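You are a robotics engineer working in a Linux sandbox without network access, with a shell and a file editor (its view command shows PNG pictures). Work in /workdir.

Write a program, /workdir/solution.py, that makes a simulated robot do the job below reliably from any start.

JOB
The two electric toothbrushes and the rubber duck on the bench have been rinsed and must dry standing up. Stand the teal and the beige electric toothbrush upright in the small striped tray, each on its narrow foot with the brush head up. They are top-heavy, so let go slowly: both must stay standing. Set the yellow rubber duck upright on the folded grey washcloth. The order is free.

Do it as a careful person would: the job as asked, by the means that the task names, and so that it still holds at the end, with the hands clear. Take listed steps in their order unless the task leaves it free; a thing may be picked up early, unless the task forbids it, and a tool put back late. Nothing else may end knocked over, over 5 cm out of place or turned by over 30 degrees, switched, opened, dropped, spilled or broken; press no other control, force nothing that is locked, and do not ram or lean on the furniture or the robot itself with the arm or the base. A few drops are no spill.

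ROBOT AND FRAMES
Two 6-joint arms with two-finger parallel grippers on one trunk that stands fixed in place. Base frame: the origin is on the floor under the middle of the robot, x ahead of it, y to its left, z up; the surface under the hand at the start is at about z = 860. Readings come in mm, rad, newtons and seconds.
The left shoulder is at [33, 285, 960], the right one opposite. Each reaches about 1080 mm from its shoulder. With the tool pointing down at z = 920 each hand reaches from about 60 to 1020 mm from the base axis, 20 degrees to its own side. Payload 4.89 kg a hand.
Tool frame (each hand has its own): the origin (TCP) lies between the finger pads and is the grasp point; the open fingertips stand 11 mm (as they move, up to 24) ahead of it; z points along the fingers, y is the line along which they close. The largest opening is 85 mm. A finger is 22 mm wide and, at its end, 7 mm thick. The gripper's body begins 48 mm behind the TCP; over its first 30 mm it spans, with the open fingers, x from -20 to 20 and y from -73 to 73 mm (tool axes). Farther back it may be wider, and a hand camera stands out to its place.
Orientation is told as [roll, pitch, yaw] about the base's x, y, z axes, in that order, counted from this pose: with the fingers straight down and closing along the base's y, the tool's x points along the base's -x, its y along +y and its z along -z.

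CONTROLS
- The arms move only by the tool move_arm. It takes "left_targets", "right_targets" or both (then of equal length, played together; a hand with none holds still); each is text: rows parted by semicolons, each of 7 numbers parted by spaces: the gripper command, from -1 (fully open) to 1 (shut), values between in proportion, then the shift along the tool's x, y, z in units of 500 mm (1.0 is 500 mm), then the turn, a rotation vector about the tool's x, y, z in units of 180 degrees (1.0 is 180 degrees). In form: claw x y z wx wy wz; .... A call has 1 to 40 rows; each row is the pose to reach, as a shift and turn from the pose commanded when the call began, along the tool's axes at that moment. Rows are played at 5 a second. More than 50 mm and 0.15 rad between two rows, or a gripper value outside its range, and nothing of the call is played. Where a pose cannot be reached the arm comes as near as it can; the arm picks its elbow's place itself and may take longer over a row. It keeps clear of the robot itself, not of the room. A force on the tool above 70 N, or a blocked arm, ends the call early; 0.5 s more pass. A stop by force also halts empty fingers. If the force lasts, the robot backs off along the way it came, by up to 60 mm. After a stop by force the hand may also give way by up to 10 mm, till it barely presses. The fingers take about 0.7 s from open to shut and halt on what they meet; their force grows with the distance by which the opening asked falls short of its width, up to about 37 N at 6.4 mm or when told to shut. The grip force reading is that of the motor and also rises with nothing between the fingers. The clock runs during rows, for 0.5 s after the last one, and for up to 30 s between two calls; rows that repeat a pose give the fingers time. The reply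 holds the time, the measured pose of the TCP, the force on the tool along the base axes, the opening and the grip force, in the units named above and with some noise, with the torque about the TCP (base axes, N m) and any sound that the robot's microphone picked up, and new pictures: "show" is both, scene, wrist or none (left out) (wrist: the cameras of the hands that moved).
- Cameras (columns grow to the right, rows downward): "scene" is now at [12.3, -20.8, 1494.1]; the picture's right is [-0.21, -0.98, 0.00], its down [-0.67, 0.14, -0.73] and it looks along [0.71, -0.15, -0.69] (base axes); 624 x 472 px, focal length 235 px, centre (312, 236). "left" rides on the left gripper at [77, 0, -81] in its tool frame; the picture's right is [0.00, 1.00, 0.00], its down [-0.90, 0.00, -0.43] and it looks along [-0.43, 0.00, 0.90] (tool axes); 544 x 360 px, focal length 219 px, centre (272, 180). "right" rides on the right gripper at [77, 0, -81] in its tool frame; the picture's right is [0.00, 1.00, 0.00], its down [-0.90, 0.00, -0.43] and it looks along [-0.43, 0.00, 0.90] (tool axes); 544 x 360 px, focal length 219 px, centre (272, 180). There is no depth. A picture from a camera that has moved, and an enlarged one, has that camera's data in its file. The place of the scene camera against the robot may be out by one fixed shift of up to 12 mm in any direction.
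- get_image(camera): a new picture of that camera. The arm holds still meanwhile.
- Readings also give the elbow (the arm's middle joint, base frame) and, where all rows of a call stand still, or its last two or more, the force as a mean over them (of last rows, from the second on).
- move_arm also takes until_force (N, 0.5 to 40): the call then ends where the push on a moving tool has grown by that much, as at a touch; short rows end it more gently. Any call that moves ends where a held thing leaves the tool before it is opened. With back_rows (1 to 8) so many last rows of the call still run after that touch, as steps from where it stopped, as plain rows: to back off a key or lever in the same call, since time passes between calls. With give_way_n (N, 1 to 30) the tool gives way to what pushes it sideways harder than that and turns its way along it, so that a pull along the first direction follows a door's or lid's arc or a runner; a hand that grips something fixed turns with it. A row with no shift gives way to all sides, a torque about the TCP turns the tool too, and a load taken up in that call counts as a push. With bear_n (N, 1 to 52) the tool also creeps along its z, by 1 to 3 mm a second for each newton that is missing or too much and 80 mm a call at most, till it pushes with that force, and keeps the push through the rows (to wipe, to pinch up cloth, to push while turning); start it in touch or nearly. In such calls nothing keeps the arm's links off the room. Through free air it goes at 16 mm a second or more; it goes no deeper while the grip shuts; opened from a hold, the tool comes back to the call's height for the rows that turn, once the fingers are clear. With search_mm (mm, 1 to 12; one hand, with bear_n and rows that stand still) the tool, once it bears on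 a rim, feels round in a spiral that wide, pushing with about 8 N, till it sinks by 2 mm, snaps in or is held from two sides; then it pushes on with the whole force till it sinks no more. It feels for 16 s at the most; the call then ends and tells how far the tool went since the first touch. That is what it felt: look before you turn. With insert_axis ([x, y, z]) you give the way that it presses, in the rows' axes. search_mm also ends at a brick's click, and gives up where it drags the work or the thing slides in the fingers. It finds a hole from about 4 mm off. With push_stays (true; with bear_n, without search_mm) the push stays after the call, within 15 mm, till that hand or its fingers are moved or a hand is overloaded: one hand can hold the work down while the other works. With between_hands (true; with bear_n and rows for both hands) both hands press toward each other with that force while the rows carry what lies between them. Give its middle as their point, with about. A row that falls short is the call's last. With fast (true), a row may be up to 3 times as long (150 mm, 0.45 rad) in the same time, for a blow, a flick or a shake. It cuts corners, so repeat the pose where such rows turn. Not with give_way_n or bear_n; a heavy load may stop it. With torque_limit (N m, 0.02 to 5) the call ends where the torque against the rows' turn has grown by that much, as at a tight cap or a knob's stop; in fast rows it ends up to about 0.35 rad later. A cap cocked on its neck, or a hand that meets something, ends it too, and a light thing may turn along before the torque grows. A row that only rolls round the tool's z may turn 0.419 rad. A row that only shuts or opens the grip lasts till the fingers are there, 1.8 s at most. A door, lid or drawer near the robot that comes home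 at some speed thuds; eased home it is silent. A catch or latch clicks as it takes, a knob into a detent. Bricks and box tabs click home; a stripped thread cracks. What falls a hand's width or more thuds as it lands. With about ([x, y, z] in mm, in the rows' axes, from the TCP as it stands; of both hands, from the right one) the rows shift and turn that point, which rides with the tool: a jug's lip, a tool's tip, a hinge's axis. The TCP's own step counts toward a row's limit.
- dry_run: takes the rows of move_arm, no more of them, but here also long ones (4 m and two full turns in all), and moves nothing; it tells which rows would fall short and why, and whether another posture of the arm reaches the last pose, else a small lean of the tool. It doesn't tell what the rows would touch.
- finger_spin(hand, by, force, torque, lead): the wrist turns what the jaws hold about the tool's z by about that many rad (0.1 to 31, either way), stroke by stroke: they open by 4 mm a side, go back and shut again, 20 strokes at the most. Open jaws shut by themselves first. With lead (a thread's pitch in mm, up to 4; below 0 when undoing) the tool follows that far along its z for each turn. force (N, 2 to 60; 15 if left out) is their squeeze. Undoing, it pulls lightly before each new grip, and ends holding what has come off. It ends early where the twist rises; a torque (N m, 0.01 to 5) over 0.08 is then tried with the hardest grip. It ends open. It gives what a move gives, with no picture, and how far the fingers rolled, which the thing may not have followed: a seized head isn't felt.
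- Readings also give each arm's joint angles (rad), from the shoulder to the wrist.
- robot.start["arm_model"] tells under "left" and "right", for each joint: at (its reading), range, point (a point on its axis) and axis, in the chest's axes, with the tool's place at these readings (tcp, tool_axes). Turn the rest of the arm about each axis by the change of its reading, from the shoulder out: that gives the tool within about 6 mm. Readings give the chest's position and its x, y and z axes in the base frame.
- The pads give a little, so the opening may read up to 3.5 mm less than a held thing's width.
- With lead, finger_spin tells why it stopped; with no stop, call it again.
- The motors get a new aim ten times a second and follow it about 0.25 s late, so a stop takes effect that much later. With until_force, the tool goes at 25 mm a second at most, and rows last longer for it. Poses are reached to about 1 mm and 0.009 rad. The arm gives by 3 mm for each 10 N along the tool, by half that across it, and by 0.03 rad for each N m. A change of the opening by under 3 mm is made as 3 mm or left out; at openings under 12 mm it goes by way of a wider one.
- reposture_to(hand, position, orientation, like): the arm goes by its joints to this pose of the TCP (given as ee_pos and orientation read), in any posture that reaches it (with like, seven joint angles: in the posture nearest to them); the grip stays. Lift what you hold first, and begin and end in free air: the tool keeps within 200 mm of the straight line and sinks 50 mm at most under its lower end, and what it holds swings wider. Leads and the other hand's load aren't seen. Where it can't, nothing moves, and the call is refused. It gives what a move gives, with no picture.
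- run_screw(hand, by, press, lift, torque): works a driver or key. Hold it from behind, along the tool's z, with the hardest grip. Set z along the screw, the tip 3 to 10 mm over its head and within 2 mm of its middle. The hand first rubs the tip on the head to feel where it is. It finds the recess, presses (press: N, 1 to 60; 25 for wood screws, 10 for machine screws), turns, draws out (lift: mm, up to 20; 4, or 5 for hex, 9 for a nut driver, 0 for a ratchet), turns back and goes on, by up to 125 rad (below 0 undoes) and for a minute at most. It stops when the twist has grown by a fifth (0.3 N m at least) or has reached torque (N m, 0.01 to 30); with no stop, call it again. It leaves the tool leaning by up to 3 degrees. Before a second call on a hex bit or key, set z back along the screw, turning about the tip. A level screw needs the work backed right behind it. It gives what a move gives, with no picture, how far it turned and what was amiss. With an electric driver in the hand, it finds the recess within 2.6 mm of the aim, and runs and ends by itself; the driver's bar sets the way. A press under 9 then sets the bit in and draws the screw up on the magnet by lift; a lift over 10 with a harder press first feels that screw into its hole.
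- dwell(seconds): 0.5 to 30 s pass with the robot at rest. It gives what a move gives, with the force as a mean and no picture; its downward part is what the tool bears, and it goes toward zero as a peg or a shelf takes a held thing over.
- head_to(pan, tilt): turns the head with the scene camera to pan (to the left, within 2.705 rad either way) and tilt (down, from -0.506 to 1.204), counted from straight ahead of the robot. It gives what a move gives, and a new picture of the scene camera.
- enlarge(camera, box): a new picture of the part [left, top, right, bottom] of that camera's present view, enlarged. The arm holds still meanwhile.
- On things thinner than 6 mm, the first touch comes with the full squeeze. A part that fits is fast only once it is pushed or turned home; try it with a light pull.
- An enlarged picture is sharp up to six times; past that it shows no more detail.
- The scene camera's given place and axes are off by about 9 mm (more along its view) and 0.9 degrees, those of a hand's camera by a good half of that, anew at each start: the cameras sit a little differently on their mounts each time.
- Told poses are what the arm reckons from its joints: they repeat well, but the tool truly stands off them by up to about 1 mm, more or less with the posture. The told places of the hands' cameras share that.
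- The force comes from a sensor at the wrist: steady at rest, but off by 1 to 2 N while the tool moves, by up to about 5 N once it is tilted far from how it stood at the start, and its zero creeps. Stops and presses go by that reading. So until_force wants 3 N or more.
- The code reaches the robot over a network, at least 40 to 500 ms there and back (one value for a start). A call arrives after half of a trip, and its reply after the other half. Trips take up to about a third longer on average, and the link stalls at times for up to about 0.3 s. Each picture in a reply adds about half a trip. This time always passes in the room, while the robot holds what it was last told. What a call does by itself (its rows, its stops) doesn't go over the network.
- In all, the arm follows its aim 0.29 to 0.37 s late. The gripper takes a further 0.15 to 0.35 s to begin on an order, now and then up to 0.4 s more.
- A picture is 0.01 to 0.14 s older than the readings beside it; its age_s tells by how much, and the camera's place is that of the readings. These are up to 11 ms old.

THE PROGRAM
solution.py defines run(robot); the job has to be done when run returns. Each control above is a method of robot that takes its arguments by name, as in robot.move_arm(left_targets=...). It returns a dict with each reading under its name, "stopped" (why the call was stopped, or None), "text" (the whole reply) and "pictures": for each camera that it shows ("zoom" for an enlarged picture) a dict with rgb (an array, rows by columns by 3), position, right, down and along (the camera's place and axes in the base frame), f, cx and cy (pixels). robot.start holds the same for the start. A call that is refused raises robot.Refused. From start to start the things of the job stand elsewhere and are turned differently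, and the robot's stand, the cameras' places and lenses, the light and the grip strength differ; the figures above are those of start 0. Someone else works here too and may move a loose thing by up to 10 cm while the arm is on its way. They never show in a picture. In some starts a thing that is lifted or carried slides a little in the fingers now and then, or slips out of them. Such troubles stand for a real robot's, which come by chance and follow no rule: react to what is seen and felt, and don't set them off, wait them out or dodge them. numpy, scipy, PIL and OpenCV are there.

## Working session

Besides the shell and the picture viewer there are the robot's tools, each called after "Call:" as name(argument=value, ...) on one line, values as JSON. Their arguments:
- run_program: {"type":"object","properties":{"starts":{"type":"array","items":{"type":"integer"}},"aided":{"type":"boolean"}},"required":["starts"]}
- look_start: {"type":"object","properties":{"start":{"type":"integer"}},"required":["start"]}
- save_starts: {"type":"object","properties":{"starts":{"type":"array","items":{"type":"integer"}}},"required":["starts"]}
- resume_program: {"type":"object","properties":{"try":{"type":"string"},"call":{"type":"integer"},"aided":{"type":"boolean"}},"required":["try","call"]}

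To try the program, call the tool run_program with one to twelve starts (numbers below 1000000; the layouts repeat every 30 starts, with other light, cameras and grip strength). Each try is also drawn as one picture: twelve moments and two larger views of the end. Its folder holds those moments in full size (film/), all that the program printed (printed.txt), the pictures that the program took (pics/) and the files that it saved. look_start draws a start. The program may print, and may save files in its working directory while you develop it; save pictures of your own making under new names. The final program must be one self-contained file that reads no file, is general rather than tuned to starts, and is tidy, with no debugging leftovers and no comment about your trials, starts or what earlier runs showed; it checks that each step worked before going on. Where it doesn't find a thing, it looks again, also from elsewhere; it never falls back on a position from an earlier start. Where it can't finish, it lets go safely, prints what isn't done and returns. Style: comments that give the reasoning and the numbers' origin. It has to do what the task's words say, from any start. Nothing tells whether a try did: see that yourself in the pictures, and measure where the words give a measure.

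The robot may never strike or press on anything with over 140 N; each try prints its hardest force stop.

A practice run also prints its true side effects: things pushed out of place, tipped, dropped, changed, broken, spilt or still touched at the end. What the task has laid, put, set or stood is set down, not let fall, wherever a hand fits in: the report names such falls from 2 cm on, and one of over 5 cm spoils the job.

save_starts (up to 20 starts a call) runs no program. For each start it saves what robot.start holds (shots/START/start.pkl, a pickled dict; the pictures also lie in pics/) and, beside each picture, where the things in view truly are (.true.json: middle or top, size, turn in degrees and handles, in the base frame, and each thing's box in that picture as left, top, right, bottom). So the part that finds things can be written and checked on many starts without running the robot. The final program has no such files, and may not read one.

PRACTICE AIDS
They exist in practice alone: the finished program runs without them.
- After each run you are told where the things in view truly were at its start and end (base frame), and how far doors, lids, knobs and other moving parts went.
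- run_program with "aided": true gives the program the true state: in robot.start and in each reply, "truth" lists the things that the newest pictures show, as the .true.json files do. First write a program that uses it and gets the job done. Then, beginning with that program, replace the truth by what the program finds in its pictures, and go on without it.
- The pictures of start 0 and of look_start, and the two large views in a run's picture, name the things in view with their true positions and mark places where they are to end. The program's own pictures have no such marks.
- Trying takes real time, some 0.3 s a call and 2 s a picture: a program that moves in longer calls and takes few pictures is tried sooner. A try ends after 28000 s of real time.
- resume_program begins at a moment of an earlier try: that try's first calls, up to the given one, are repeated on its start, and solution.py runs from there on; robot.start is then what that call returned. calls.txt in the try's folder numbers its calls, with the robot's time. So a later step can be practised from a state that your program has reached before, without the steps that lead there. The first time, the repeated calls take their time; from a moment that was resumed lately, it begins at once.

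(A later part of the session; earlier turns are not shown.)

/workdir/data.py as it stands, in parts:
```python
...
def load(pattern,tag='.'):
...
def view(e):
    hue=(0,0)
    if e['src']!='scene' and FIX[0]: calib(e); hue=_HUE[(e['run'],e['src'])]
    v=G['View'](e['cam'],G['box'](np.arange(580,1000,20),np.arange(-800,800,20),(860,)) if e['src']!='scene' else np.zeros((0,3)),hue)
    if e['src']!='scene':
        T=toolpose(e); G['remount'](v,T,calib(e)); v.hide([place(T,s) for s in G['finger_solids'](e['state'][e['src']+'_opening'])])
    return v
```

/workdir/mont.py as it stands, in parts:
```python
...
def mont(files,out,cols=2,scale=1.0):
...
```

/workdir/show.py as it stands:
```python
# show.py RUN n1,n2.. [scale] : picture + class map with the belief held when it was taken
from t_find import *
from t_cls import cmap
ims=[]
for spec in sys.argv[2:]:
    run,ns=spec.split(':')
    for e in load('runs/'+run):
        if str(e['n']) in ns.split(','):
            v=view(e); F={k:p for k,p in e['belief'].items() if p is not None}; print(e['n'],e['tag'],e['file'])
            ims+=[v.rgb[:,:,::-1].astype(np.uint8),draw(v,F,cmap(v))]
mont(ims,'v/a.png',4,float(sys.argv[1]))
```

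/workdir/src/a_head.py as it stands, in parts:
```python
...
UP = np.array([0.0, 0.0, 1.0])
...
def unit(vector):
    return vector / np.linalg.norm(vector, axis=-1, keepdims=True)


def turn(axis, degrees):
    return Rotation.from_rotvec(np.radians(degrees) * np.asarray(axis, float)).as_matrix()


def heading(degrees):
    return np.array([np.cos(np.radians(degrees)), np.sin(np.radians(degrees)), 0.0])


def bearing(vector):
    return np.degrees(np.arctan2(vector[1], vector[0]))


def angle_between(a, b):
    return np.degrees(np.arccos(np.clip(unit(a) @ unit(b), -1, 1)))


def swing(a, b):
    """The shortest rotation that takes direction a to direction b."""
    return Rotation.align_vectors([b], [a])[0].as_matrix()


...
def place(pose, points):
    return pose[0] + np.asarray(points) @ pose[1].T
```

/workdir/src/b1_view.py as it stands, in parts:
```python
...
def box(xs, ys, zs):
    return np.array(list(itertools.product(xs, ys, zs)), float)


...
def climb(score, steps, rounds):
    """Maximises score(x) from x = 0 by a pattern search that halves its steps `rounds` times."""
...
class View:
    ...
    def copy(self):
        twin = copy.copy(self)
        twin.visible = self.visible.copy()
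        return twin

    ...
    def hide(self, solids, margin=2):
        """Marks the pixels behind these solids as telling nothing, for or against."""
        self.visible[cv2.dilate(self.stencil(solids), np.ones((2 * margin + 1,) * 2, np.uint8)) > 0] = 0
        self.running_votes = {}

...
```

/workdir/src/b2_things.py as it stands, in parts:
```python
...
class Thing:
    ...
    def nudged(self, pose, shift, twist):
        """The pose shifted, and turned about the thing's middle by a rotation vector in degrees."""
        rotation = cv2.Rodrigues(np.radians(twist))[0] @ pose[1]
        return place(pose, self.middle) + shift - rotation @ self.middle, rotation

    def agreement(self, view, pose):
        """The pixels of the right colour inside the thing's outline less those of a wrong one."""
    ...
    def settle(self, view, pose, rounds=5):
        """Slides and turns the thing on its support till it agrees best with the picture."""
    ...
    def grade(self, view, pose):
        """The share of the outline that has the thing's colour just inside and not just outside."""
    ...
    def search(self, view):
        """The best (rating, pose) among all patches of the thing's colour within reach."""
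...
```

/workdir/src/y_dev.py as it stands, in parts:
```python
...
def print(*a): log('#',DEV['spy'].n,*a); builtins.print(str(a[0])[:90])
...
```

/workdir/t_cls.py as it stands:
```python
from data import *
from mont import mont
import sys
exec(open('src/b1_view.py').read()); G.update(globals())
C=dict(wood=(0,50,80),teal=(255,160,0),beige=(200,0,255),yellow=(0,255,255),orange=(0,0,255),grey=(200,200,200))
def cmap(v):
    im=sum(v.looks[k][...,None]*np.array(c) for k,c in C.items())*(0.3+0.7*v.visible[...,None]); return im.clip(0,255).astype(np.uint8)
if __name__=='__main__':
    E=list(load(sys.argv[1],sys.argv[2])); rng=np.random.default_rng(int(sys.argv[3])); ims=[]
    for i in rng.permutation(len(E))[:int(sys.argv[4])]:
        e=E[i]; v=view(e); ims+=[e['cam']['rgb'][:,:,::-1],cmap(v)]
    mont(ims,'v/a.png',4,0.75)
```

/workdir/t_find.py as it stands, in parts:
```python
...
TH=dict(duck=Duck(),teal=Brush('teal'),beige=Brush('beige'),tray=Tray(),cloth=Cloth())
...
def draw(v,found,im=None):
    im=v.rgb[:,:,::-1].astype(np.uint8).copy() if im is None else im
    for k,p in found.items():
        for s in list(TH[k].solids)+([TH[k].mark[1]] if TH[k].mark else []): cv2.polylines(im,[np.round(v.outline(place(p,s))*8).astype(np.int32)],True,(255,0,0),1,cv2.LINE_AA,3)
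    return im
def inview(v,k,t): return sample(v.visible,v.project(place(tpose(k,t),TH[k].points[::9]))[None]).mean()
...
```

```bash
cd /workdir && cat t_find.py | head -60; for s in 15 75 76; do echo == $s; cut -c1-170 runs/018_start$s/log.txt | grep -v skip | head -60; done
```

```text
from data import *
from mont import mont
import sys,time
exec(open('src/b1_view.py').read()); exec(open('src/b2_things.py').read()); G.update(globals())
np.set_printoptions(precision=1,suppress=True,linewidth=200)
TH=dict(duck=Duck(),teal=Brush('teal'),beige=Brush('beige'),tray=Tray(),cloth=Cloth())
def tpose(k,t):
    if k in('teal','beige'): return t[0]-75*t[1],swing(UP,t[1])
    return t[0]-dict(duck=37.5,tray=15,cloth=10.5)[k]*UP,turn(UP,t[1])
def err(k,p,t):
    T=tpose(k,t); d=place(p,TH[k].middle)-place(T,TH[k].middle)
    if k in('teal','beige'): return d,angle_between(p[1][:,2],T[1][:,2])
    m=dict(duck=360,tray=180,cloth=90)[k]; return d,(bearing(p[1][:,0])-t[1]+m/2)%m-m/2
def draw(v,found,im=None):
    im=v.rgb[:,:,::-1].astype(np.uint8).copy() if im is None else im
    for k,p in found.items():
        for s in list(TH[k].solids)+([TH[k].mark[1]] if TH[k].mark else []): cv2.polylines(im,[np.round(v.outline(place(p,s))*8).astype(np.int32)],True,(255,0,0),1,cv2.LINE_AA,3)
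    return im
def inview(v,k,t): return sample(v.visible,v.project(place(tpose(k,t),TH[k].points[::9]))[None]).mean()
if __name__=='__main__':
    R={}; t0=time.time(); n=0
    for e in load(sys.argv[1],sys.argv[2]):
        if e['src']!='scene': continue
        v=view(e); n+=1; iv={k:inview(v,k,e['T'][k]) if k in e['T'] else 0 for k in TH}
        for k,th in TH.items():
            g,p=th.search(v)
            d,a=err(k,p,e['T'][k]) if p and k in e['T'] else (np.ones(3)*99,99)
            ok=np.linalg.norm(d)<50
            R.setdefault(k,[]).append((iv[k],ok,g,abs(a),(th.likeness(v,p),th.last)[1] if k=='tray' and p else 0))
            if iv[k]>.95 and (not ok or abs(a)>20): print(e['file'],k,round(g,2),d,round(a))
            if ok and g>.3: v.hide([place(p,s) for s in th.bulk])
    print((time.time()-t0)/n)
    np.set_printoptions(precision=2)
    for k,r in R.items():
        r=np.array(r); good=r[(r[:,0]>.95)&(r[:,1]>0)]; bad=r[r[:,1]==0]
        print(k,len(good),'grades',np.sort(good[:,2])[:5],'ang',np.sort(good[:,3])[-5:],'false',np.sort(bad[:,2])[-5:])
        if k=='tray': print(np.sort(good[:,4])[:8],np.sort(bad[:,4])[-8:])
== 15
start duck [ 2 -4 -0] 1 | beige [ 2 -5 -0] 2.7 | teal [ 6 -2 -0] 1.5 | tray [ 2 -2 0] -0 | cloth [-4 5 0] -0 ['left', 'right']
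5 B.survey 3.1s duck [ 2 -4 -0] 1 | beige [ 2 -5 -0] 2.7 | teal [ 6 -2 -0] 1.5 | tray [ 2 -2 0] -0 | cloth [-4 5 0] -0
7 J.look_down_on 0.1s duck [-4 3 -0] 0 | beige [-4 2 -0] 1.7 | teal [ 6 -2 -0] 1.5 | tray [-7 3 0] -0 | cloth [-4 4 0] 1 missing []
8 J.gauge 0.1s duck [-4 2 -0] 1 z 879
   # 15 STOP stopped in row 3 (right hand): the held thing left the tool; the commanded pose is now the
# 17 Setback: stopped in row 3 (right hand): the held thing left the tool.
21 B.survey 0.7s duck [ 1 -1 -0] 1 | beige [-4 2 -0] 1.7 | teal [ 6 -2 -0] 1.5 | tray [-7 3 0] -0 | cloth [-4 4 0] 1
23 J.look_down_on 0.1s duck [-3 3 -0] 1 | beige [-3 2 -0] 1.7 | teal [ 6 -2 -0] 1.5 | tray [-7 3 0] -0 | cloth [-5 4 0] 1 missing []
24 J.gauge 0.1s duck [-4 2 -0] 3 z 879
31 L.take 0.1s right cost 15 lean 90 open 85.0 s 25 opening 68.0
33 J.still_there 0.0s cloth [-3 3 0] 0 True
35 J.still_there 0.0s cloth [-3 2 0] -0 True
DROP [-51.  32.   0.] (array([ 652., -323.,  919.]), -136.0, 0)
# 39 Setback: staged drop.
43 B.survey 0.6s duck [ 8 -5 -10] 7 | beige [-3 2 -0] 1.7 | teal [ 6 -2 -0] 1.5 | tray [-7 3 0] -0 | cloth [-3 2 0] -0
45 J.look_down_on 0.1s duck [ -2  5 -11] 2 | beige [-3 3 -0] 2.4 | teal [ 6 -2 -0] 1.5 | tray [-7 3 0] -0 | cloth [-4 4 0] -1 missing []
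49 T.triangulate 0.1s duck [-4 1 4] 2 z 904
49 J.gauge 0.2s duck [-4 1 4] 2 z 904
56 L.take 0.1s right cost 13 lean 90 open 85.0 s 25 opening 67.5
58 J.still_there 0.0s cloth [-3 3 0] -1 True
60 J.still_there 0.0s cloth [-3 3 0] -1 True
DROP [-65. -20.   0.] (array([ 621., -385.,  900.]), -151.0, 41)
# 64 Setback: staged drop.
68 B.survey 0.5s duck [ 5 -2 -2] -146 | beige [-3 3 -0] 2.4 | teal [ 6 -2 -0] 1.5 | tray [-7 3 0] -0 | cloth [-3 3 0] -1
70 J.look_down_on 0.2s duck [-1 4 -2] 167 | beige [-4 4 -0] 2.9 | teal [ 6 -2 -0] 1.5 | tray [-7 3 0] -0 | cloth [-3 6 0] -1 missing []
74 T.triangulate 0.0s duck [-1 2 3] 169 z 884
74 J.gauge 0.2s duck [-1 2 3] 169 z 884
# 77 Setback: the rubber duck is not where it was.
81 B.survey 0.2s duck [ 4 -1 -2] -134 | beige [-4 4 -0] 2.9 | teal [ 6 -2 -0] 1.5 | tray [-7 3 0] -0 | cloth [-3 6 0] -1
84 B.survey 0.2s duck [ 4 -1 -2] -134 | beige [-4 4 -0] 2.9 | teal [ 6 -2 -0] 1.5 | tray [-7 3 0] -0 | cloth [-3 6 0] -1
87 B.survey 0.2s duck [ 4 -1 -2] -134 | beige [-4 4 -0] 2.9 | teal [ 6 -2 -0] 1.5 | tray [-7 3 0] -0 | cloth [-3 6 0] -1
89 J.look_down_on 0.2s duck [ 4 -1 -2] -134 | beige [-3 5 -0] 2.9 | teal [ 6 -2 -0] 1.5 | tray [-7 3 0] -0 | cloth [-2 7 0] -1 missing ['duck']
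# 89 Setback: the rubber duck is not where it seemed to be.
93 B.survey 0.6s duck [ 4 -1 -2] -140 | beige [-3 5 -0] 2.9 | teal [ 6 -2 -0] 1.5 | tray [-7 3 0] -0 | cloth [-2 7 0] -1
95 J.look_down_on 0.2s duck [ 4 -1 -2] -140 | beige [-4 4 -0] 2.9 | teal [ 6 -2 -0] 1.5 | tray [-7 3 0] -0 | cloth [-2 7 0] -1 missing ['duck']
# 95 Setback: the rubber duck is not where it seemed to be.
99 B.survey 0.5s duck [ 5 -2 -2] -146 | beige [-4 4 -0] 2.9 | teal [ 6 -2 -0] 1.5 | tray [-7 3 0] -0 | cloth [-2 7 0] -1
101 J.look_down_on 0.2s duck [-1 3 -2] 164 | beige [-4 5 -0] 2.9 | teal [ 6 -2 -0] 1.5 | tray [-7 3 0] -0 | cloth [-3 6 0] -1 missing []
105 T.triangulate 0.1s duck [-1 2 3] 170 z 884
105 J.gauge 0.2s duck [-1 2 3] 170 z 884
# 108 Setback: the rubber duck is not where it was.
112 B.survey 0.2s duck [ 4 -1 -2] -134 | beige [-4 5 -0] 2.9 | teal [ 6 -2 -0] 1.5 | tray [-7 3 0] -0 | cloth [-3 6 0] -1
114 J.look_down_on 0.2s duck [ 4 -1 -2] -134 | beige [-4 5 -0] 2.9 | teal [ 6 -2 -0] 1.5 | tray [-7 3 0] -0 | cloth [-1 7 0] -1 missing ['duck']
# 114 Setback: the rubber duck is not where it seemed to be.
118 B.survey 0.5s duck [ 5 -2 -2] -146 | beige [-4 5 -0] 2.9 | teal [ 6 -2 -0] 1.5 | tray [-7 3 0] -0 | cloth [-1 7 0] -1
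121 B.survey 0.2s duck [ 5 -2 -2] -146 | beige [-4 5 -0] 2.9 | teal [ 6 -2 -0] 1.5 | tray [-7 3 0] -0 | cloth [-1 7 0] -1
124 B.survey 0.2s duck [ 5 -2 -2] -146 | beige [-4 5 -0] 2.9 | teal [ 6 -2 -0] 1.5 | tray [-7 3 0] -0 | cloth [-1 7 0] -1
126 J.look_down_on 0.2s duck [ 5 -2 -2] -146 | beige [-4 4 -0] 2.9 | teal [ 6 -2 -0] 1.5 | tray [-7 3 0] -0 | cloth [-1 7 0] -1 missing ['duck']
# 126 Setback: the rubber duck is not where it seemed to be.
130 B.survey 0.5s duck [ 4 -1 -2] -140 | beige [-4 4 -0] 2.9 | teal [ 6 -2 -0] 1.5 | tray [-7 3 0] -0 | cloth [-1 7 0] -1
132 J.look_down_on 0.1s duck [ 0 4 -2] 164 | beige [-4 4 -0] 2.9 | teal [ 6 -2 -0] 1.5 | tray [-7 3 0] -0 | cloth [-4 6 0] -1 missing []
136 T.triangulate 0.1s duck [-1 2 2] 170 z 884
136 J.gauge 0.2s duck [-1 2 2] 170 z 884
# 139 Setback: the rubber duck is not where it was.
143 B.survey 0.2s duck [ 4 -1 -2] -133 | beige [-4 4 -0] 2.9 | teal [ 6 -2 -0] 1.5 | tray [-7 3 0] -0 | cloth [-4 6 0] -1
145 J.look_down_on 0.2s duck [-0 4 -2] 164 | beige [-4 4 -0] 2.9 | teal [ 6 -2 -0] 1.5 | tray [-7 3 0] -0 | cloth [-4 6 0] -1 missing []
149 T.triangulate 0.0s duck [-1 2 3] 168 z 885
149 J.gauge 0.2s duck [-1 2 3] 168 z 885
# 152 Setback: the rubber duck is not where it was.
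156 B.survey 0.2s duck [ 4 -1 -2] -136 | beige [-4 4 -0] 2.9 | teal [ 6 -2 -0] 1.5 | tray [-7 3 0] -0 | cloth [-4 6 0] -1
== 75
start duck [-2 5 -0] 8 | beige [-4 5 -0] 2.0 | teal [ 1 2 -0] 1.5 | tray [ 2 -4 0] 1 | cloth [ 4 -2 0] 0 ['left', 'right']
5 B.survey 3.1s duck [-2 5 -0] 8 | beige [-4 5 -0] 2.0 | teal [ 1 2 -0] 1.5 | tray [ 2 -4 0] 1 | cloth [ 4 -2 0] 0
7 J.look_down_on 0.1s duck [ 2 -0 -0] 1 | beige [ 5 -2 -0] 2.0 | teal [ 1 2 -0] 1.5 | tray [ 2 -4 0] -0 | cloth [ 1 -1 0] -0 missing []
8 J.gauge 0.1s duck [ 2 -1 -0] -1 z 879
15 L.take 0.1s right cost 15 lean 90 open 85.0 s 25 opening 68.0
17 J.still_there 0.0s cloth [0 0 0] -0 True
19 J.still_there 0.0s cloth [-1 2 0] -1 True
DROP [  3. -56.   0.] (array([ 685., -447.,  899.]), -87.0, 51)
# 23 Setback: staged drop.
27 B.survey 0.6s duck [ 3 -5 -2] -70 | beige [ 5 -2 -0] 2.0 | teal [ 1 2 -0] 1.5 | tray [ 2 -4 0] -0 | cloth [-1 1 0] 0
29 J.look_down_on 0.2s duck [ 3 -5 -2] -70 | beige [ 5 -2 -0] 2.0 | teal [ 1 2 -0] 1.5 | tray [ 2 -4 0] -0 | cloth [2 3 0] 0 missing ['duck']
# 29 Setback: the rubber duck is not where it seemed to be.
33 B.survey 0.6s duck [ 3 -5 -2] -70 | beige [ 5 -2 -0] 2.0 | teal [ 1 2 -0] 1.5 | tray [ 2 -4 0] -0 | cloth [2 3 0] 0
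35 J.look_down_on 0.2s duck [ 3 -5 -2] -70 | beige [ 5 -2 -0] 2.0 | teal [ 1 2 -0] 1.5 | tray [ 2 -4 0] -0 | cloth [3 3 0] 0 missing ['duck']
# 35 Setback: the rubber duck is not where it seemed to be.
39 B.survey 0.6s duck [ 3 -5 -2] -70 | beige [ 5 -2 -0] 2.0 | teal [ 1 2 -0] 1.5 | tray [ 2 -4 0] -0 | cloth [3 3 0] 0
41 J.look_down_on 0.2s duck [ 3 -5 -2] -70 | beige [ 5 -2 -0] 2.0 | teal [ 1 2 -0] 1.5 | tray [ 2 -4 0] -0 | cloth [2 3 0] 0 missing ['duck']
# 41 Setback: the rubber duck is not where it seemed to be.
45 B.survey 0.5s duck [ 3 -5 -2] -70 | beige [ 5 -2 -0] 2.0 | teal [ 1 2 -0] 1.5 | tray [ 2 -4 0] -0 | cloth [2 3 0] 0
48 B.survey 0.5s duck [ 3 -5 -2] -70 | beige [ 5 -2 -0] 2.0 | teal [ 1 2 -0] 1.5 | tray [ 2 -4 0] -0 | cloth [2 3 0] 0
51 B.survey 0.5s duck [ 3 -5 -2] -70 | beige [ 5 -2 -0] 2.0 | teal [ 1 2 -0] 1.5 | tray [ 2 -4 0] -0 | cloth [2 3 0] 0
53 J.look_down_on 0.2s duck [ 3 -5 -2] -70 | beige [ 5 -2 -0] 2.0 | teal [ 1 2 -0] 1.5 | tray [ 2 -4 0] -0 | cloth [3 3 0] 0 missing ['duck']
# 53 Setback: the rubber duck is not where it seemed to be.
57 B.survey 0.5s duck [ 3 -5 -2] -70 | beige [ 5 -2 -0] 2.0 | teal [ 1 2 -0] 1.5 | tray [ 2 -4 0] -0 | cloth [3 3 0] 0
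59 J.look_down_on 0.1s duck [ 4 14 -2] -64 | beige [ 5 -2 -0] 2.0 | teal [ 1 2 -0] 1.5 | tray [ 2 -4 0] -0 | cloth [2 2 0] 0 missing []
63 T.triangulate 0.1s duck [ 4 0 20] -11 z 900
63 J.gauge 0.2s duck [ 4 0 20] -11 z 900
# 66 Setback: the rubber duck is not where it was.
70 B.survey 0.5s duck [ 3 -5 -2] -70 | beige [ 5 -2 -0] 2.0 | teal [ 1 2 -0] 1.5 | tray [ 2 -4 0] -0 | cloth [2 2 0] 0
72 J.look_down_on 0.2s duck [ 3 -5 -2] -70 | beige [ 5 -2 -0] 2.0 | teal [ 1 2 -0] 1.5 | tray [ 2 -4 0] -0 | cloth [2 3 0] 0 missing ['duck']
# 72 Setback: the rubber duck is not where it seemed to be.
76 B.survey 0.5s duck [ 3 -5 -2] -70 | beige [ 5 -2 -0] 2.0 | teal [ 1 2 -0] 1.5 | tray [ 2 -4 0] -0 | cloth [2 3 0] 0
78 J.look_down_on 0.1s duck [ 4 14 -2] -66 | beige [ 5 -2 -0] 2.0 | teal [ 1 2 -0] 1.5 | tray [ 2 -4 0] -0 | cloth [2 2 0] 0 missing []
82 T.triangulate 0.1s duck [ 3 -0 21] -12 z 901
82 J.gauge 0.2s duck [ 3 -0 21] -12 z 901
# 85 Setback: the rubber duck is not where it was.
89 B.survey 0.5s duck [ 3 -5 -2] -70 | beige [ 5 -2 -0] 2.0 | teal [ 1 2 -0] 1.5 | tray [ 2 -4 0] -0 | cloth [2 2 0] 0
92 B.survey 0.5s duck [ 3 -5 -2] -70 | beige [ 5 -2 -0] 2.0 | teal [ 1 2 -0] 1.5 | tray [ 2 -4 0] -0 | cloth [2 2 0] 0
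95 B.survey 0.5s duck [ 3 -5 -2] -70 | beige [ 5 -2 -0] 2.0 | teal [ 1 2 -0] 1.5 | tray [ 2 -4 0] -0 | cloth [2 2 0] 0
97 J.look_down_on 0.1s duck [ 4 14 -2] -64 | beige [ 5 -2 -0] 2.0 | teal [ 1 2 -0] 1.5 | tray [ 2 -4 0] -0 | cloth [2 2 0] 0 missing []
101 T.triangulate 0.1s duck [ 3 0 20] -11 z 900
101 J.gauge 0.2s duck [ 3 0 20] -11 z 900
# 109 Setback: the fingers shut to 56 mm, which is not the rubber duck.
113 B.survey 0.5s duck NONE | beige [ 5 -2 -0] 2.0 | teal [ 1 2 -0] 1.5 | tray [ 2 -4 0] -0 | cloth [ 1 -4 0] 1
115 J.look_down_on 0.1s duck NONE | beige [ 1 2 -0] 1.5 | teal [-2 2 -0] 2.0 | tray [-3 1 0] 1 | cloth [ 3 -2 0] 1 missing []
118 J.look_down_on 0.2s duck [ 1 -1 -2] -17 | beige [ 5 -2 -0] 2.9 | teal [-2 2 -0] 2.0 | tray [-3 1 0] 1 | cloth [ 1 -1 0] 1 missing []
120 J.look_down_on 0.1s duck [ 1 -1 -2] -17 | beige [ 5 -2 -0] 2.9 | teal [-2 2 -0] 2.0 | tray [-3 1 0] 1 | cloth [2 2 0] -1 missing ['duck']
# 120 Setback: the rubber duck is not where it seemed to be.
124 B.survey 0.5s duck NONE | beige [ 5 -2 -0] 2.9 | teal [-2 2 -0] 2.0 | tray [-3 1 0] 1 | cloth [2 2 0] -1
126 J.look_down_on 0.1s duck NONE | beige [ 1 2 -0] 1.5 | teal [-2 2 -0] 2.0 | tray [-3 1 0] 1 | cloth [ 4 -3 0] 1 missing []
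129 J.look_down_on 0.2s duck [ 2 -0 -2] -18 | beige [ 4 -3 -0] 2.9 | teal [-2 2 -0] 2.0 | tray [-3 1 0] 1 | cloth [ 1 -0 0] 1 missing []
131 J.look_down_on 0.1s duck [ 2 -0 -2] -18 | beige [ 4 -3 -0] 2.9 | teal [-2 2 -0] 2.0 | tray [-3 1 0] 1 | cloth [2 2 0] 0 missing ['duck']
# 131 Setback: the rubber duck is not where it seemed to be.
135 B.survey 0.5s duck NONE | beige [ 4 -3 -0] 2.9 | teal [-2 2 -0] 2.0 | tray [-3 1 0] 1 | cloth [2 2 0] 0
137 J.look_down_on 0.1s duck NONE | beige [ 1 2 -0] 1.5 | teal [-2 2 -0] 2.0 | tray [-3 1 0] 1 | cloth [ 3 -3 0] 0 missing []
140 J.look_down_on 0.2s duck [ 2 0 -2] -20 | beige [ 5 -3 -0] 2.9 | teal [-2 2 -0] 2.0 | tray [-3 1 0] 1 | cloth [ 1 -0 0] 1 missing []
142 J.look_down_on 0.2s duck [ 2 0 -2] -20 | beige [ 5 -3 -0] 2.9 | teal [-2 2 -0] 2.0 | tray [-3 1 0] 1 | cloth [3 3 0] -1 missing ['duck']
# 142 Setback: the rubber duck is not where it seemed to be.
146 B.survey 0.6s duck NONE | beige [ 5 -3 -0] 2.9 | teal [-2 2 -0] 2.0 | tray [-3 1 0] 1 | cloth [3 3 0] -1
149 B.survey 0.6s duck NONE | beige [ 5 -3 -0] 2.9 | teal [-2 2 -0] 2.0 | tray [-3 1 0] 1 | cloth [3 3 0] -1
== 76
start duck [ 2 -1 -0] 1 | beige [ 2 -2 -0] 2.4 | teal [ 4 -0 -0] 1.7 | tray [ 1 -1 0] 1 | cloth [-4 -0 0] 1 ['left', 'right']
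5 B.survey 3.4s duck [ 2 -1 -0] 1 | beige [ 2 -2 -0] 2.0 | teal [ 4 -0 -0] 1.7 | tray [ 1 -1 0] 1 | cloth [-4 -0 0] 1
7 J.look_down_on 0.1s duck [ 0 -1 -0] -1 | beige [ 1 -2 -0] 1.7 | teal [ 4 -3 -0] 3.5 | tray [-0 -3 0] -0 | cloth [-4 -2 0] 1 missing []
8 J.gauge 0.1s duck [-0 -1 -0] -0 z 879
15 L.take 0.1s right cost 12 lean 90 open 85.0 s 25 opening 67.9
17 J.still_there 0.0s cloth [-4 0 0] 1 True
19 J.still_there 0.0s cloth [-4 2 0] 1 True
DROP [-72.  14.   0.] (array([ 612., -657.,  904.]), 135.0, 39)
# 23 Setback: staged drop.
27 B.survey 0.6s duck NONE | beige [ 1 -2 -0] 1.7 | teal [ 4 -3 -0] 3.5 | tray [-0 -3 0] -0 | cloth [-4 2 0] 1
29 J.look_down_on 0.2s duck NONE | beige [ 2 -1 -0] 2.0 | teal [ 2 -0 -0] 1.7 | tray [ 1 -1 0] 1 | cloth [-4 2 0] 1 missing []
32 J.look_down_on 0.2s duck [ -6 -10 -6] 112 | beige [ 1 -2 -0] 2.4 | teal [ 2 -0 -0] 1.7 | tray [ 1 -1 0] 1 | cloth [-6 0 0] 1 missing []
34 J.look_down_on 0.1s duck [-3 3 -6] 87 | beige [ 1 -2 -0] 2.4 | teal [ 2 -0 -0] 1.7 | tray [ 1 -1 0] 1 | cloth [-2 -2 0] 0 missing []
38 T.triangulate 0.1s duck [-1 1 -1] 109 z 885
38 J.gauge 0.2s duck [-1 1 -1] 109 z 885
45 L.take 0.1s right cost 15 lean 90 open 85.0 s 25 opening 59.1
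47 J.still_there 0.0s cloth [-2 -2 0] 0 True
49 J.still_there 0.0s cloth [-2 -1 0] 1 True
DROP [56. 15.  0.] (array([ 560., -516.,  924.]), 145.0, 18)
# 53 Setback: staged drop.
57 B.survey 0.6s duck [ 8 -11 -2] -44 | beige [ 1 -2 -0] 2.4 | teal [ 2 -0 -0] 1.7 | tray [ 1 -1 0] 1 | cloth [-2 -1 0] 1
59 J.look_down_on 0.1s duck [-1 -1 -2] -10 | beige [ 1 -2 -0] 2.4 | teal [ 2 -0 -0] 1.7 | tray [ 1 -1 0] 1 | cloth [-2 -2 0] 2 missing []
63 T.triangulate 0.0s duck [-1 -3 1] 8 z 883
63 J.gauge 0.2s duck [-1 -2 -2] -1 z 879
# 66 Setback: the rubber duck is not where it was.
70 B.survey 0.2s duck [ 6 -13 -2] 24 | beige [ 1 -2 -0] 2.4 | teal [ 2 -0 -0] 1.7 | tray [ 1 -1 0] 1 | cloth [-2 -2 0] 2
72 J.look_down_on 0.1s duck [ 0 -1 -2] -5 | beige [ 1 -2 -0] 2.4 | teal [ 2 -0 -0] 1.7 | tray [ 1 -1 0] 1 | cloth [-2 -2 0] 2 missing []
76 T.triangulate 0.0s duck [-1 -3 1] 8 z 882
76 J.gauge 0.2s duck [-0 -2 -2] -1 z 879
# 79 Setback: the rubber duck is not where it was.
83 B.survey 0.2s duck [ 6 -14 -2] 17 | beige [ 1 -2 -0] 2.4 | teal [ 2 -0 -0] 1.7 | tray [ 1 -1 0] 1 | cloth [-2 -2 0] 2
86 B.survey 0.2s duck [ 6 -14 -2] 17 | beige [ 1 -2 -0] 2.4 | teal [ 2 -0 -0] 1.7 | tray [ 1 -1 0] 1 | cloth [-2 -2 0] 2
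89 B.survey 0.2s duck [ 6 -14 -2] 17 | beige [ 1 -2 -0] 2.4 | teal [ 2 -0 -0] 1.7 | tray [ 1 -1 0] 1 | cloth [-2 -2 0] 2
91 J.look_down_on 0.1s duck [-0 -2 -2] -5 | beige [ 1 -2 -0] 2.4 | teal [ 2 -0 -0] 1.7 | tray [ 1 -1 0] 1 | cloth [-2 -2 0] 2 missing []
95 T.triangulate 0.0s duck [-1 -3 -0] 8 z 881
95 J.gauge 0.2s duck [-0 -1 -2] -1 z 879
# 98 Setback: the rubber duck is not where it was.
102 B.survey 0.2s duck [ 6 -14 -2] 18 | beige [ 1 -2 -0] 2.4 | teal [ 2 -0 -0] 1.7 | tray [ 1 -1 0] 1 | cloth [-2 -2 0] 2
104 J.look_down_on 0.1s duck [-0 -2 -2] -7 | beige [ 1 -2 -0] 2.4 | teal [ 2 -0 -0] 1.7 | tray [ 1 -1 0] 1 | cloth [-3 -3 0] 2 missing []
108 T.triangulate 0.1s duck [-2 -4 1] 8 z 882
108 J.gauge 0.2s duck [-1 -2 -2] -1 z 879
# 111 Setback: the rubber duck is not where it was.
115 B.survey 0.2s duck [ 4 -13 -2] 24 | beige [ 1 -2 -0] 2.4 | teal [ 2 -0 -0] 1.7 | tray [ 1 -1 0] 1 | cloth [-3 -3 0] 2
117 J.look_down_on 0.1s duck [-0 -1 -2] -7 | beige [ 1 -2 -0] 2.4 | teal [ 2 -0 -0] 1.7 | tray [ 1 -1 0] 1 | cloth [-2 -2 0] 2 missing []
121 T.triangulate 0.1s duck [-1 -3 1] 8 z 883
121 J.gauge 0.2s duck [-1 -2 -2] -1 z 879
# 124 Setback: the rubber duck is not where it was.
128 B.survey 0.2s duck [ 6 -13 -2] 23 | beige [ 1 -2 -0] 2.4 | teal [ 2 -0 -0] 1.7 | tray [ 1 -1 0] 1 | cloth [-2 -2 0] 2
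130 J.look_down_on 0.1s duck [-0 -1 -2] -8 | beige [ 1 -2 -0] 2.4 | teal [ 2 -0 -0] 1.7 | tray [ 1 -1 0] 1 | cloth [-2 -2 0] 2 missing []
134 T.triangulate 0.0s duck [-1 -3 0] 8 z 882
134 J.gauge 0.2s duck [-0 -2 -2] -0 z 879
# 137 Setback: the rubber duck is not where it was.
141 B.survey 0.2s duck [ 6 -14 -2] 18 | beige [ 1 -2 -0] 2.4 | teal [ 2 -0 -0] 1.7 | tray [ 1 -1 0] 1 | cloth [-2 -2 0] 2
144 B.survey 0.2s duck [ 6 -14 -2] 18 | beige [ 1 -2 -0] 2.4 | teal [ 2 -0 -0] 1.7 | tray [ 1 -1 0] 1 | cloth [-2 -2 0] 2
147 B.survey 0.2s duck [ 6 -14 -2] 18 | beige [ 1 -2 -0] 2.4 | teal [ 2 -0 -0] 1.7 | tray [ 1 -1 0] 1 | cloth [-2 -2 0] 2
149 J.look_down_on 0.1s duck [ 0 -1 -2] -5 | beige [ 1 -2 -0] 2.4 | teal [ 2 -0 -0] 1.7 | tray [ 1 -1 0] 1 | cloth [-2 -2 0] 2 missing []
153 T.triangulate 0.0s duck [-1 -3 0] 7 z 882
153 J.gauge 0.2s duck [-0 -2 -2] -1 z 879
# 156 Setback: the rubber duck is not where it was.
160 B.survey 0.2s duck [ 6 -14 -2] 18 | beige [ 1 -2 -0] 2.4 | teal [ 2 -0 -0] 1.7 | tray [ 1 -1 0] 1 | cloth [-2 -2 0] 2
```

```bash
cd /workdir && python3 show.py 0.8 018_start15:71,74,76 018_start75:29,60,65 018_start76:35,60,65,40
```

```text
71 duck:inspect/gauge/close_up/close_view runs/018_start15/pics/084_zoom.png
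74 duck:inspect/gauge/close_up/close_view runs/018_start15/pics/088_zoom.png
76 duck:take runs/018_start15/pics/090_right.png
29 duck:inspect/look_down_on runs/018_start75/pics/035_right.png
60 duck:inspect/gauge/close_up/close_view runs/018_start75/pics/070_zoom.png
65 duck:take runs/018_start75/pics/077_right.png
35 duck:inspect/gauge/close_up/close_view runs/018_start76/pics/042_zoom.png
40 duck:take runs/018_start76/pics/048_right.png
60 duck:inspect/gauge/close_up/close_view runs/018_start76/pics/072_zoom.png
65 duck:take runs/018_start76/pics/078_right.png
```

View /workdir/v/a.png

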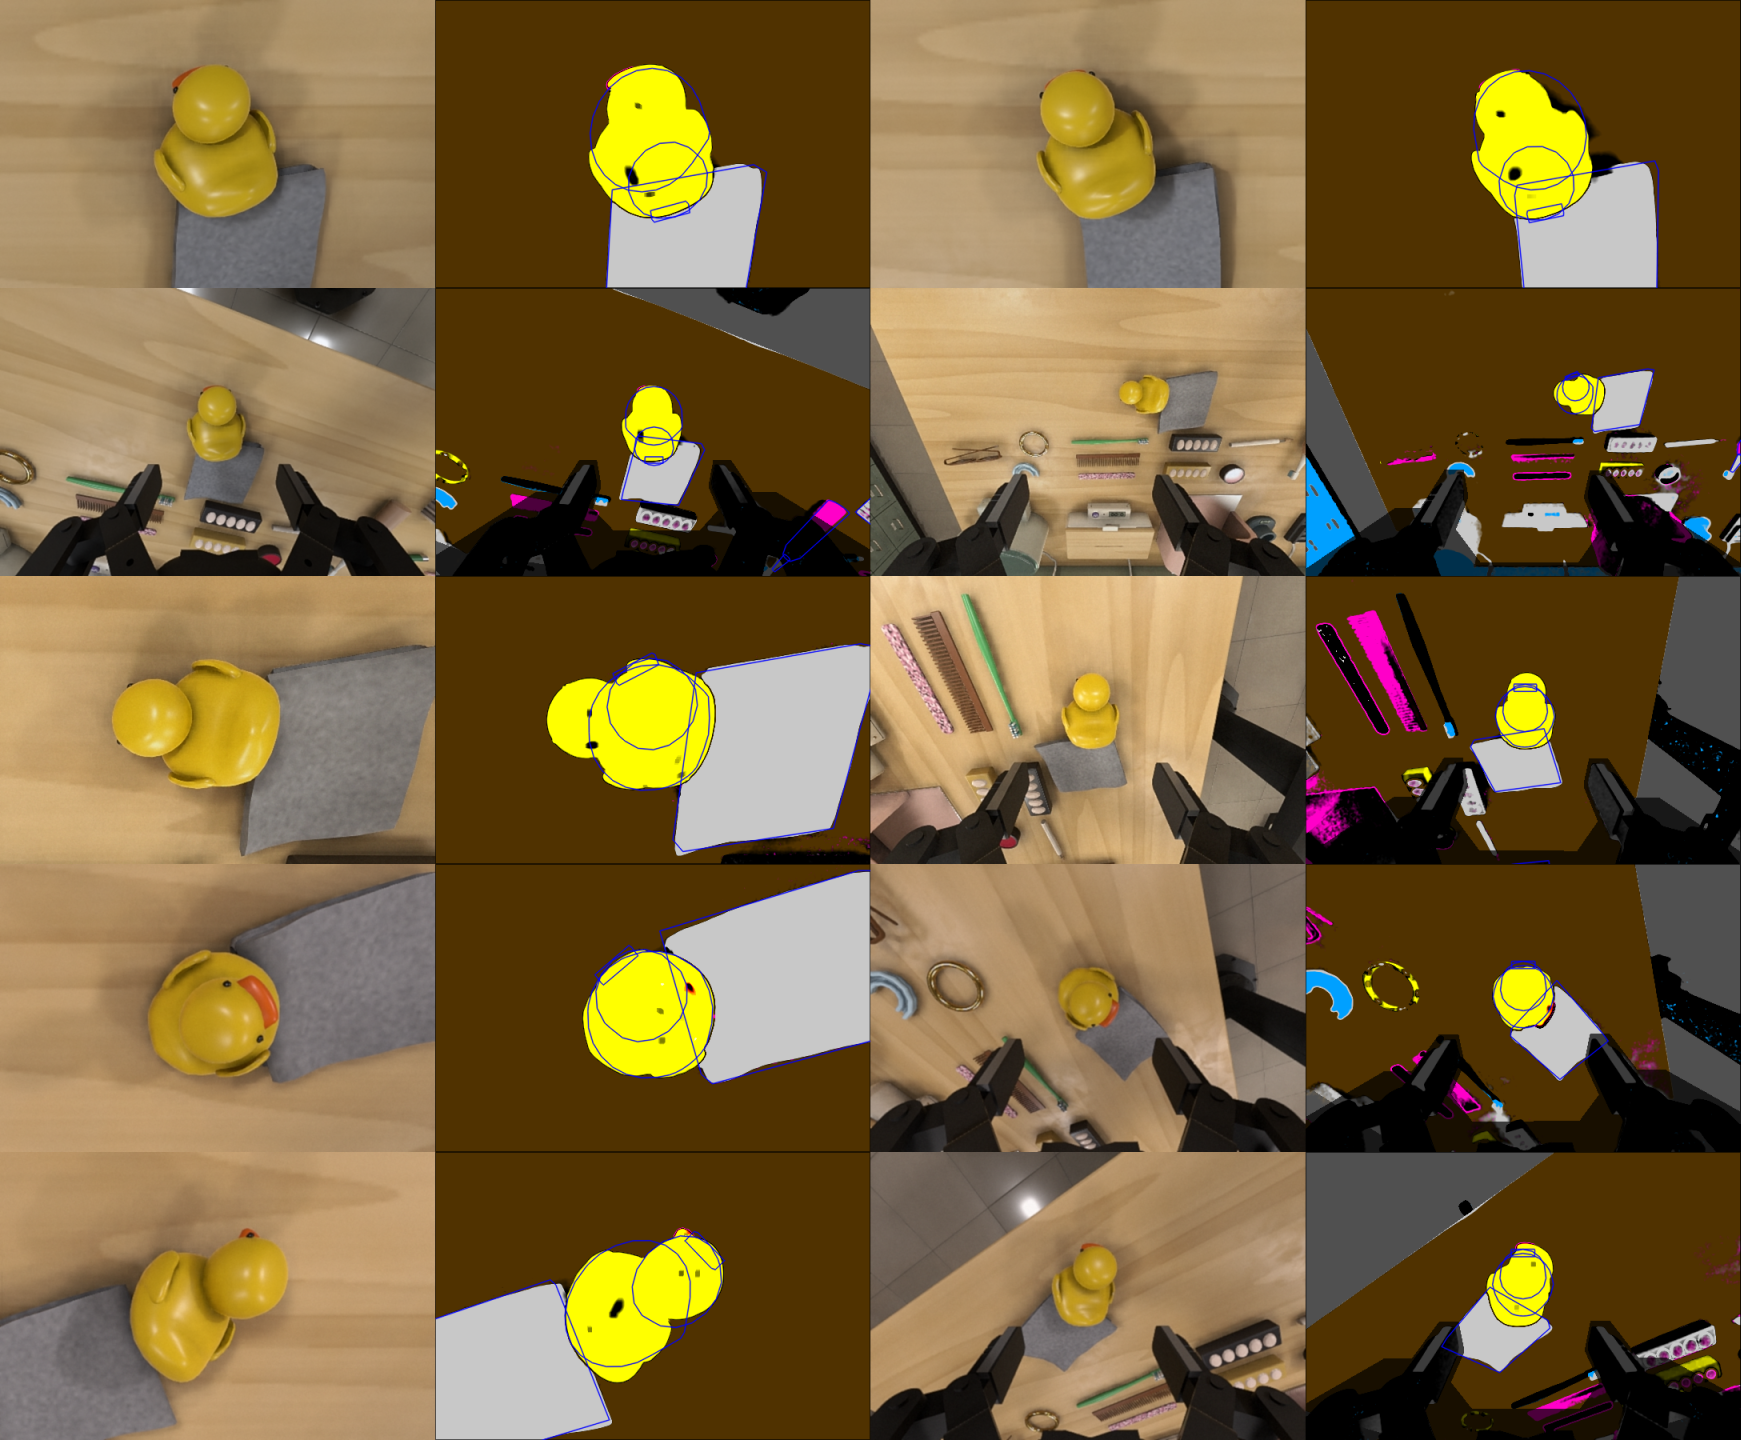

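```bash
cd /workdir && cp -r src src_bak4 && cat > t_tilt.py <<'E'
from t_find import *
d=TH['duck']; seen=set()
for e in load('runs/018_start*'):
    t=e['T'].get('duck')
    if not t or t[2]<10: continue
    k=(e['run'],tuple(t[0]),e['tag'].split(':')[1],tuple(np.round(np.array(e['cam']['position'])/30)))
    if k in seen: continue
    v=view(e)
    if inview(v,'duck',t)<.9: continue
    seen.add(k)
    g,p=d.search(v)
    v2=v.copy(); v2.hide([t[0]+box((-55,55),(-55,55),(-45,45))]); g2,_=d.search(v2)
    print(e['run'][-7:],e['n'],e['tag'][-28:],t[0],t[1],t[2],'rating %.2f false %.2f'%(g,g2))
E
python3 t_tilt.py
```

```text
start15 63 duck:deliver/set_down [ 621. -385.  900.] -151.0 41 rating 0.59 false 0.00
start15 66 _and_look/survey/scene_views [ 621. -385.  900.] -151.0 41 rating 0.81 false 0.08
start15 70 duck:inspect/look_down_on [ 621. -385.  900.] -151.0 41 rating 0.54 false 0.00
start15 71 ct/gauge/close_up/close_view [ 621. -385.  900.] -151.0 41 rating 0.53 false 0.00
start15 73 duck:inspect/gauge [ 621. -385.  900.] -151.0 41 rating 0.55 false 0.00
start15 74 ct/gauge/close_up/close_view [ 621. -385.  900.] -151.0 41 rating 0.51 false 0.00
start15 76 duck:take [ 621. -385.  900.] -151.0 41 rating 0.54 false 0.00
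start75 22 duck:deliver/set_down [ 685. -447.  899.] -87.0 51 rating 0.31 false 0.00
start75 25 _and_look/survey/scene_views [ 685. -447.  899.] -87.0 51 rating 0.80 false 0.10
start75 29 duck:inspect/look_down_on [ 685. -447.  899.] -87.0 51 rating 0.48 false 0.00
start75 35 duck:inspect/look_down_on [ 685. -447.  899.] -87.0 51 rating 0.48 false 0.00
start75 60 ct/gauge/close_up/close_view [ 685. -447.  899.] -87.0 51 rating 0.72 false 0.00
start75 62 duck:inspect/gauge [ 685. -447.  899.] -87.0 51 rating 0.56 false 0.00
start75 63 ct/gauge/close_up/close_view [ 685. -447.  899.] -87.0 51 rating 0.47 false 0.00
start75 65 duck:take [ 685. -447.  899.] -87.0 51 rating 0.47 false 0.00
start75 79 ct/gauge/close_up/close_view [ 685. -447.  899.] -87.0 51 rating 0.53 false 0.00
start75 84 duck:take [ 685. -447.  899.] -87.0 51 rating 0.47 false 0.00
start75 106 duck:take [ 685. -447.  899.] -87.0 51 rating 0.52 false 0.00
start75 111 _and_look/survey/scene_views [ 683. -442.  900.] -94.0 41 rating 0.85 false 0.10
start75 118 duck:inspect/look_down_on [ 683. -442.  900.] -94.0 41 rating 0.69 false 0.00
start75 120 duck:inspect/look_down_on [ 683. -442.  900.] -94.0 41 rating 0.48 false 0.00
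start76 22 duck:deliver/set_down [ 612. -657.  904.] 135.0 39 rating 0.46 false 0.00
start76 25 _and_look/survey/scene_views [ 612. -657.  904.] 135.0 39 rating 0.97 false 0.31
start76 32 duck:inspect/look_down_on [ 612. -657.  904.] 135.0 39 rating 0.79 false 0.00
start76 34 duck:inspect/look_down_on [ 612. -657.  904.] 135.0 39 rating 1.00 false 0.00
start76 35 ct/gauge/close_up/close_view [ 612. -657.  904.] 135.0 39 rating 1.00 false 0.00
start76 37 duck:inspect/gauge [ 612. -657.  904.] 135.0 39 rating 0.59 false 0.00
start76 38 ct/gauge/close_up/close_view [ 612. -657.  904.] 135.0 39 rating 0.41 false 0.00
start76 40 duck:take [ 612. -657.  904.] 135.0 39 rating 0.91 false 0.00
start76 43 duck:take [ 612. -657.  904.] 135.0 39 rating 0.68 false 0.00
start76 52 duck:deliver/set_down [ 560. -516.  924.] 145.0 18 rating 0.40 false 0.00
start76 55 _and_look/survey/scene_views [ 543. -488.  900.] 150.0 38 rating 0.89 false 0.24
start76 59 duck:inspect/look_down_on [ 543. -488.  900.] 150.0 38 rating 0.61 false 0.00
start76 60 ct/gauge/close_up/close_view [ 543. -488.  900.] 150.0 38 rating 0.68 false 0.00
start76 62 duck:inspect/gauge [ 543. -488.  900.] 150.0 38 rating 0.73 false 0.00
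start76 63 ct/gauge/close_up/close_view [ 543. -488.  900.] 150.0 38 rating 0.66 false 0.00
start76 65 duck:take [ 543. -488.  900.] 150.0 38 rating 0.58 false 0.00
start76 75 duck:inspect/gauge [ 543. -488.  900.] 150.0 38 rating 0.70 false 0.00
start76 76 ct/gauge/close_up/close_view [ 543. -488.  900.] 150.0 38 rating 0.67 false 0.00
start78 35 duck:deliver/set_down [ 585. -407.  901.] -13.0 22 rating 0.78 false 0.00
start78 38 _and_look/survey/scene_views [ 585. -407.  901.] -13.0 22 rating 0.98 false 0.11
start78 42 duck:inspect/look_down_on [ 585. -407.  901.] -13.0 22 rating 0.93 false 0.00
start78 43 ct/gauge/close_up/close_view [ 585. -407.  901.] -13.0 22 rating 0.86 false 0.00
start78 45 duck:inspect/gauge [ 585. -407.  901.] -13.0 22 rating 0.93 false 0.05
start78 46 ct/gauge/close_up/close_view [ 585. -407.  901.] -13.0 22 rating 0.87 false 0.00
start78 48 duck:take [ 585. -407.  901.] -13.0 22 rating 0.88 false 0.00
start78 51 duck:take [ 585. -407.  901.] -13.0 22 rating 0.73 false 0.00
start78 76 duck:deliver/set_down [ 575. -421.  913.] -39.0 24 rating 0.70 false 0.00
start78 79 _and_look/survey/scene_views [ 596. -413.  901.] -30.0 30 rating 0.93 false 0.10
start78 89 duck:inspect/look_down_on [ 596. -413.  901.] -30.0 30 rating 0.86 false 0.00
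start78 90 ct/gauge/close_up/close_view [ 596. -413.  901.] -30.0 30 rating 0.69 false 0.00
start78 92 duck:inspect/gauge [ 596. -413.  901.] -30.0 30 rating 0.75 false 0.00
start78 93 ct/gauge/close_up/close_view [ 596. -413.  901.] -30.0 30 rating 0.81 false 0.00
start78 95 duck:take [ 596. -413.  901.] -30.0 30 rating 0.80 false 0.00
start78 98 duck:take [ 596. -413.  901.] -30.0 30 rating 0.68 false 0.00
```

```bash
cd /workdir && cat > t_tilt2.py <<'E'
from t_find import *
d=TH['duck']; seen=set(); ims=[]
slants=[np.eye(3)]+[turn(heading(a),35) for a in range(0,360,60)]
def fit(views,pose,rounds):
    sight=unit(views[0].position-place(pose,d.middle))
    axes=swing(UP,sight)
    def guess(x): return d.nudged(pose,axes@x[:3],x[3:])
    x,s=climb(lambda x:sum(d.agreement(v,guess(x))/v.focal**2 for v in views),(4,4,16,14,14,14),rounds)
    return s,guess(x)
for run in sorted(glob.glob('runs/018_start*')):
    E=list(load(run))
    for i,e in enumerate(E):
        if e['tag'].endswith('inspect/gauge') and 'duck' in e['T']:
            t=e['T']['duck']; k=(run,tuple(t[0]),tuple(np.round(np.array(e['cam']['position'])/30)))
            if k in seen: continue
            seen.add(k)
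            views=[view(E[i-1]),view(E[i+1])]
            p0=e['belief']['duck']; c=place(p0,d.middle); t0=time.time()
            c=place(p0,d.points.mean(0))
            poses=[(c-s@turn(UP,y)@d.points.mean(0),s@turn(UP,y)) for s in slants for y in range(0,360,45)]
            R=sorted((fit(views,p,1) for p in poses),key=lambda r:-r[0])[:8]
            R=sorted((fit(views,p,5) for _,p in R),key=lambda r:-r[0])
            p=R[0][1]
            v3=view(E[i+2]); p3=d.settle(v3,p)
            print(run[-7:],e['n'],t,'err',place(p,(0,0,37.5))-t[0],'yaw %.0f tilt %.0f'%(bearing(p[1][:,0]),angle_between(p[1][:,2],UP)),'g %.2f %.2f'%tuple(d.grade(v,p) for v in views),E[i+2]['tag'],'%.2f'%d.grade(v3,p3),'%.1fs'%(time.time()-t0),[(round(1e3*s,1),round(bearing(q[1][:,0])),round(angle_between(q[1][:,2],UP))) for s,q in R[::2]])
            if t[2]>10: ims+=[draw(views[0],dict(duck=p)),draw(views[1],dict(duck=p)),draw(v3,dict(duck=p3))]
mont(ims,'v/a.png',6,0.55)
E
python3 t_tilt2.py
```

```text
start15 48 (array([ 652., -323.,  919.]), -136.0, 0) err [-3.9  0.5  4.4] yaw -138 tilt 4 g 0.87 0.97 duck:take 0.96 1.4s [(111.3, -138, 4), (111.1, -141, 7), (111.0, -135, 2), (110.8, -131, 4)]
start15 73 (array([ 621., -385.,  900.]), -151.0, 41) err [-5.9  1.7  0.6] yaw -154 tilt 38 g 0.98 1.00 duck:take 1.00 1.4s [(70.7, -154, 38), (70.6, -155, 39), (70.5, -151, 42), (70.3, -146, 42)]
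start75 62 (array([ 685., -447.,  899.]), -87.0, 51) err [ 3.3 -2.5 -1.5] yaw -87 tilt 50 g 1.00 0.95 duck:take 0.98 1.4s [(106.4, -87, 50), (106.3, -87, 50), (106.3, -87, 49), (106.3, -90, 51)]
start76 37 (array([ 612., -657.,  904.]), 135.0, 39) err [ 0.3 -3.3  0.7] yaw 133 tilt 39 g 0.95 0.91 duck:take 0.89 1.4s [(101.5, 133, 39), (101.4, 139, 37), (101.4, 135, 39), (101.2, 140, 36)]
start76 62 (array([ 543., -488.,  900.]), 150.0, 38) err [ 0.7 -0.2 -2.8] yaw 149 tilt 36 g 1.00 0.99 duck:take 0.95 1.5s [(72.2, 149, 36), (72.1, 152, 34), (72.0, 144, 36), (70.3, 168, 33)]
start76 75 (array([ 543., -488.,  900.]), 150.0, 38) err [ 0.3 -0.6 -1.8] yaw 144 tilt 37 g 1.00 0.97 duck:take 0.93 1.6s [(73.0, 144, 37), (72.9, 143, 36), (72.6, 159, 34), (71.2, 171, 36)]
start78 45 (array([ 585., -407.,  901.]), -13.0, 22) err [-3.6  2.3  2.2] yaw -13 tilt 20 g 0.95 0.93 duck:take 0.94 1.4s [(73.0, -13, 20), (72.9, -15, 24), (72.4, -18, 26), (72.1, -2, 14)]
start78 92 (array([ 596., -413.,  901.]), -30.0, 30) err [-3.3  2.6  0.6] yaw -25 tilt 28 g 0.99 0.96 duck:take 0.92 1.4s [(78.9, -25, 28), (78.9, -28, 29), (78.8, -25, 27), (78.7, -23, 26)]
start78 133 (array([ 570., -547.,  919.]), -28.0, 0) err [-2.5  1.7  3.5] yaw -30 tilt 1 g 0.95 1.00 duck:take 1.00 1.3s [(88.6, -30, 1), (88.5, -28, 2), (88.5, -26, 3), (88.4, -25, 5)]
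```

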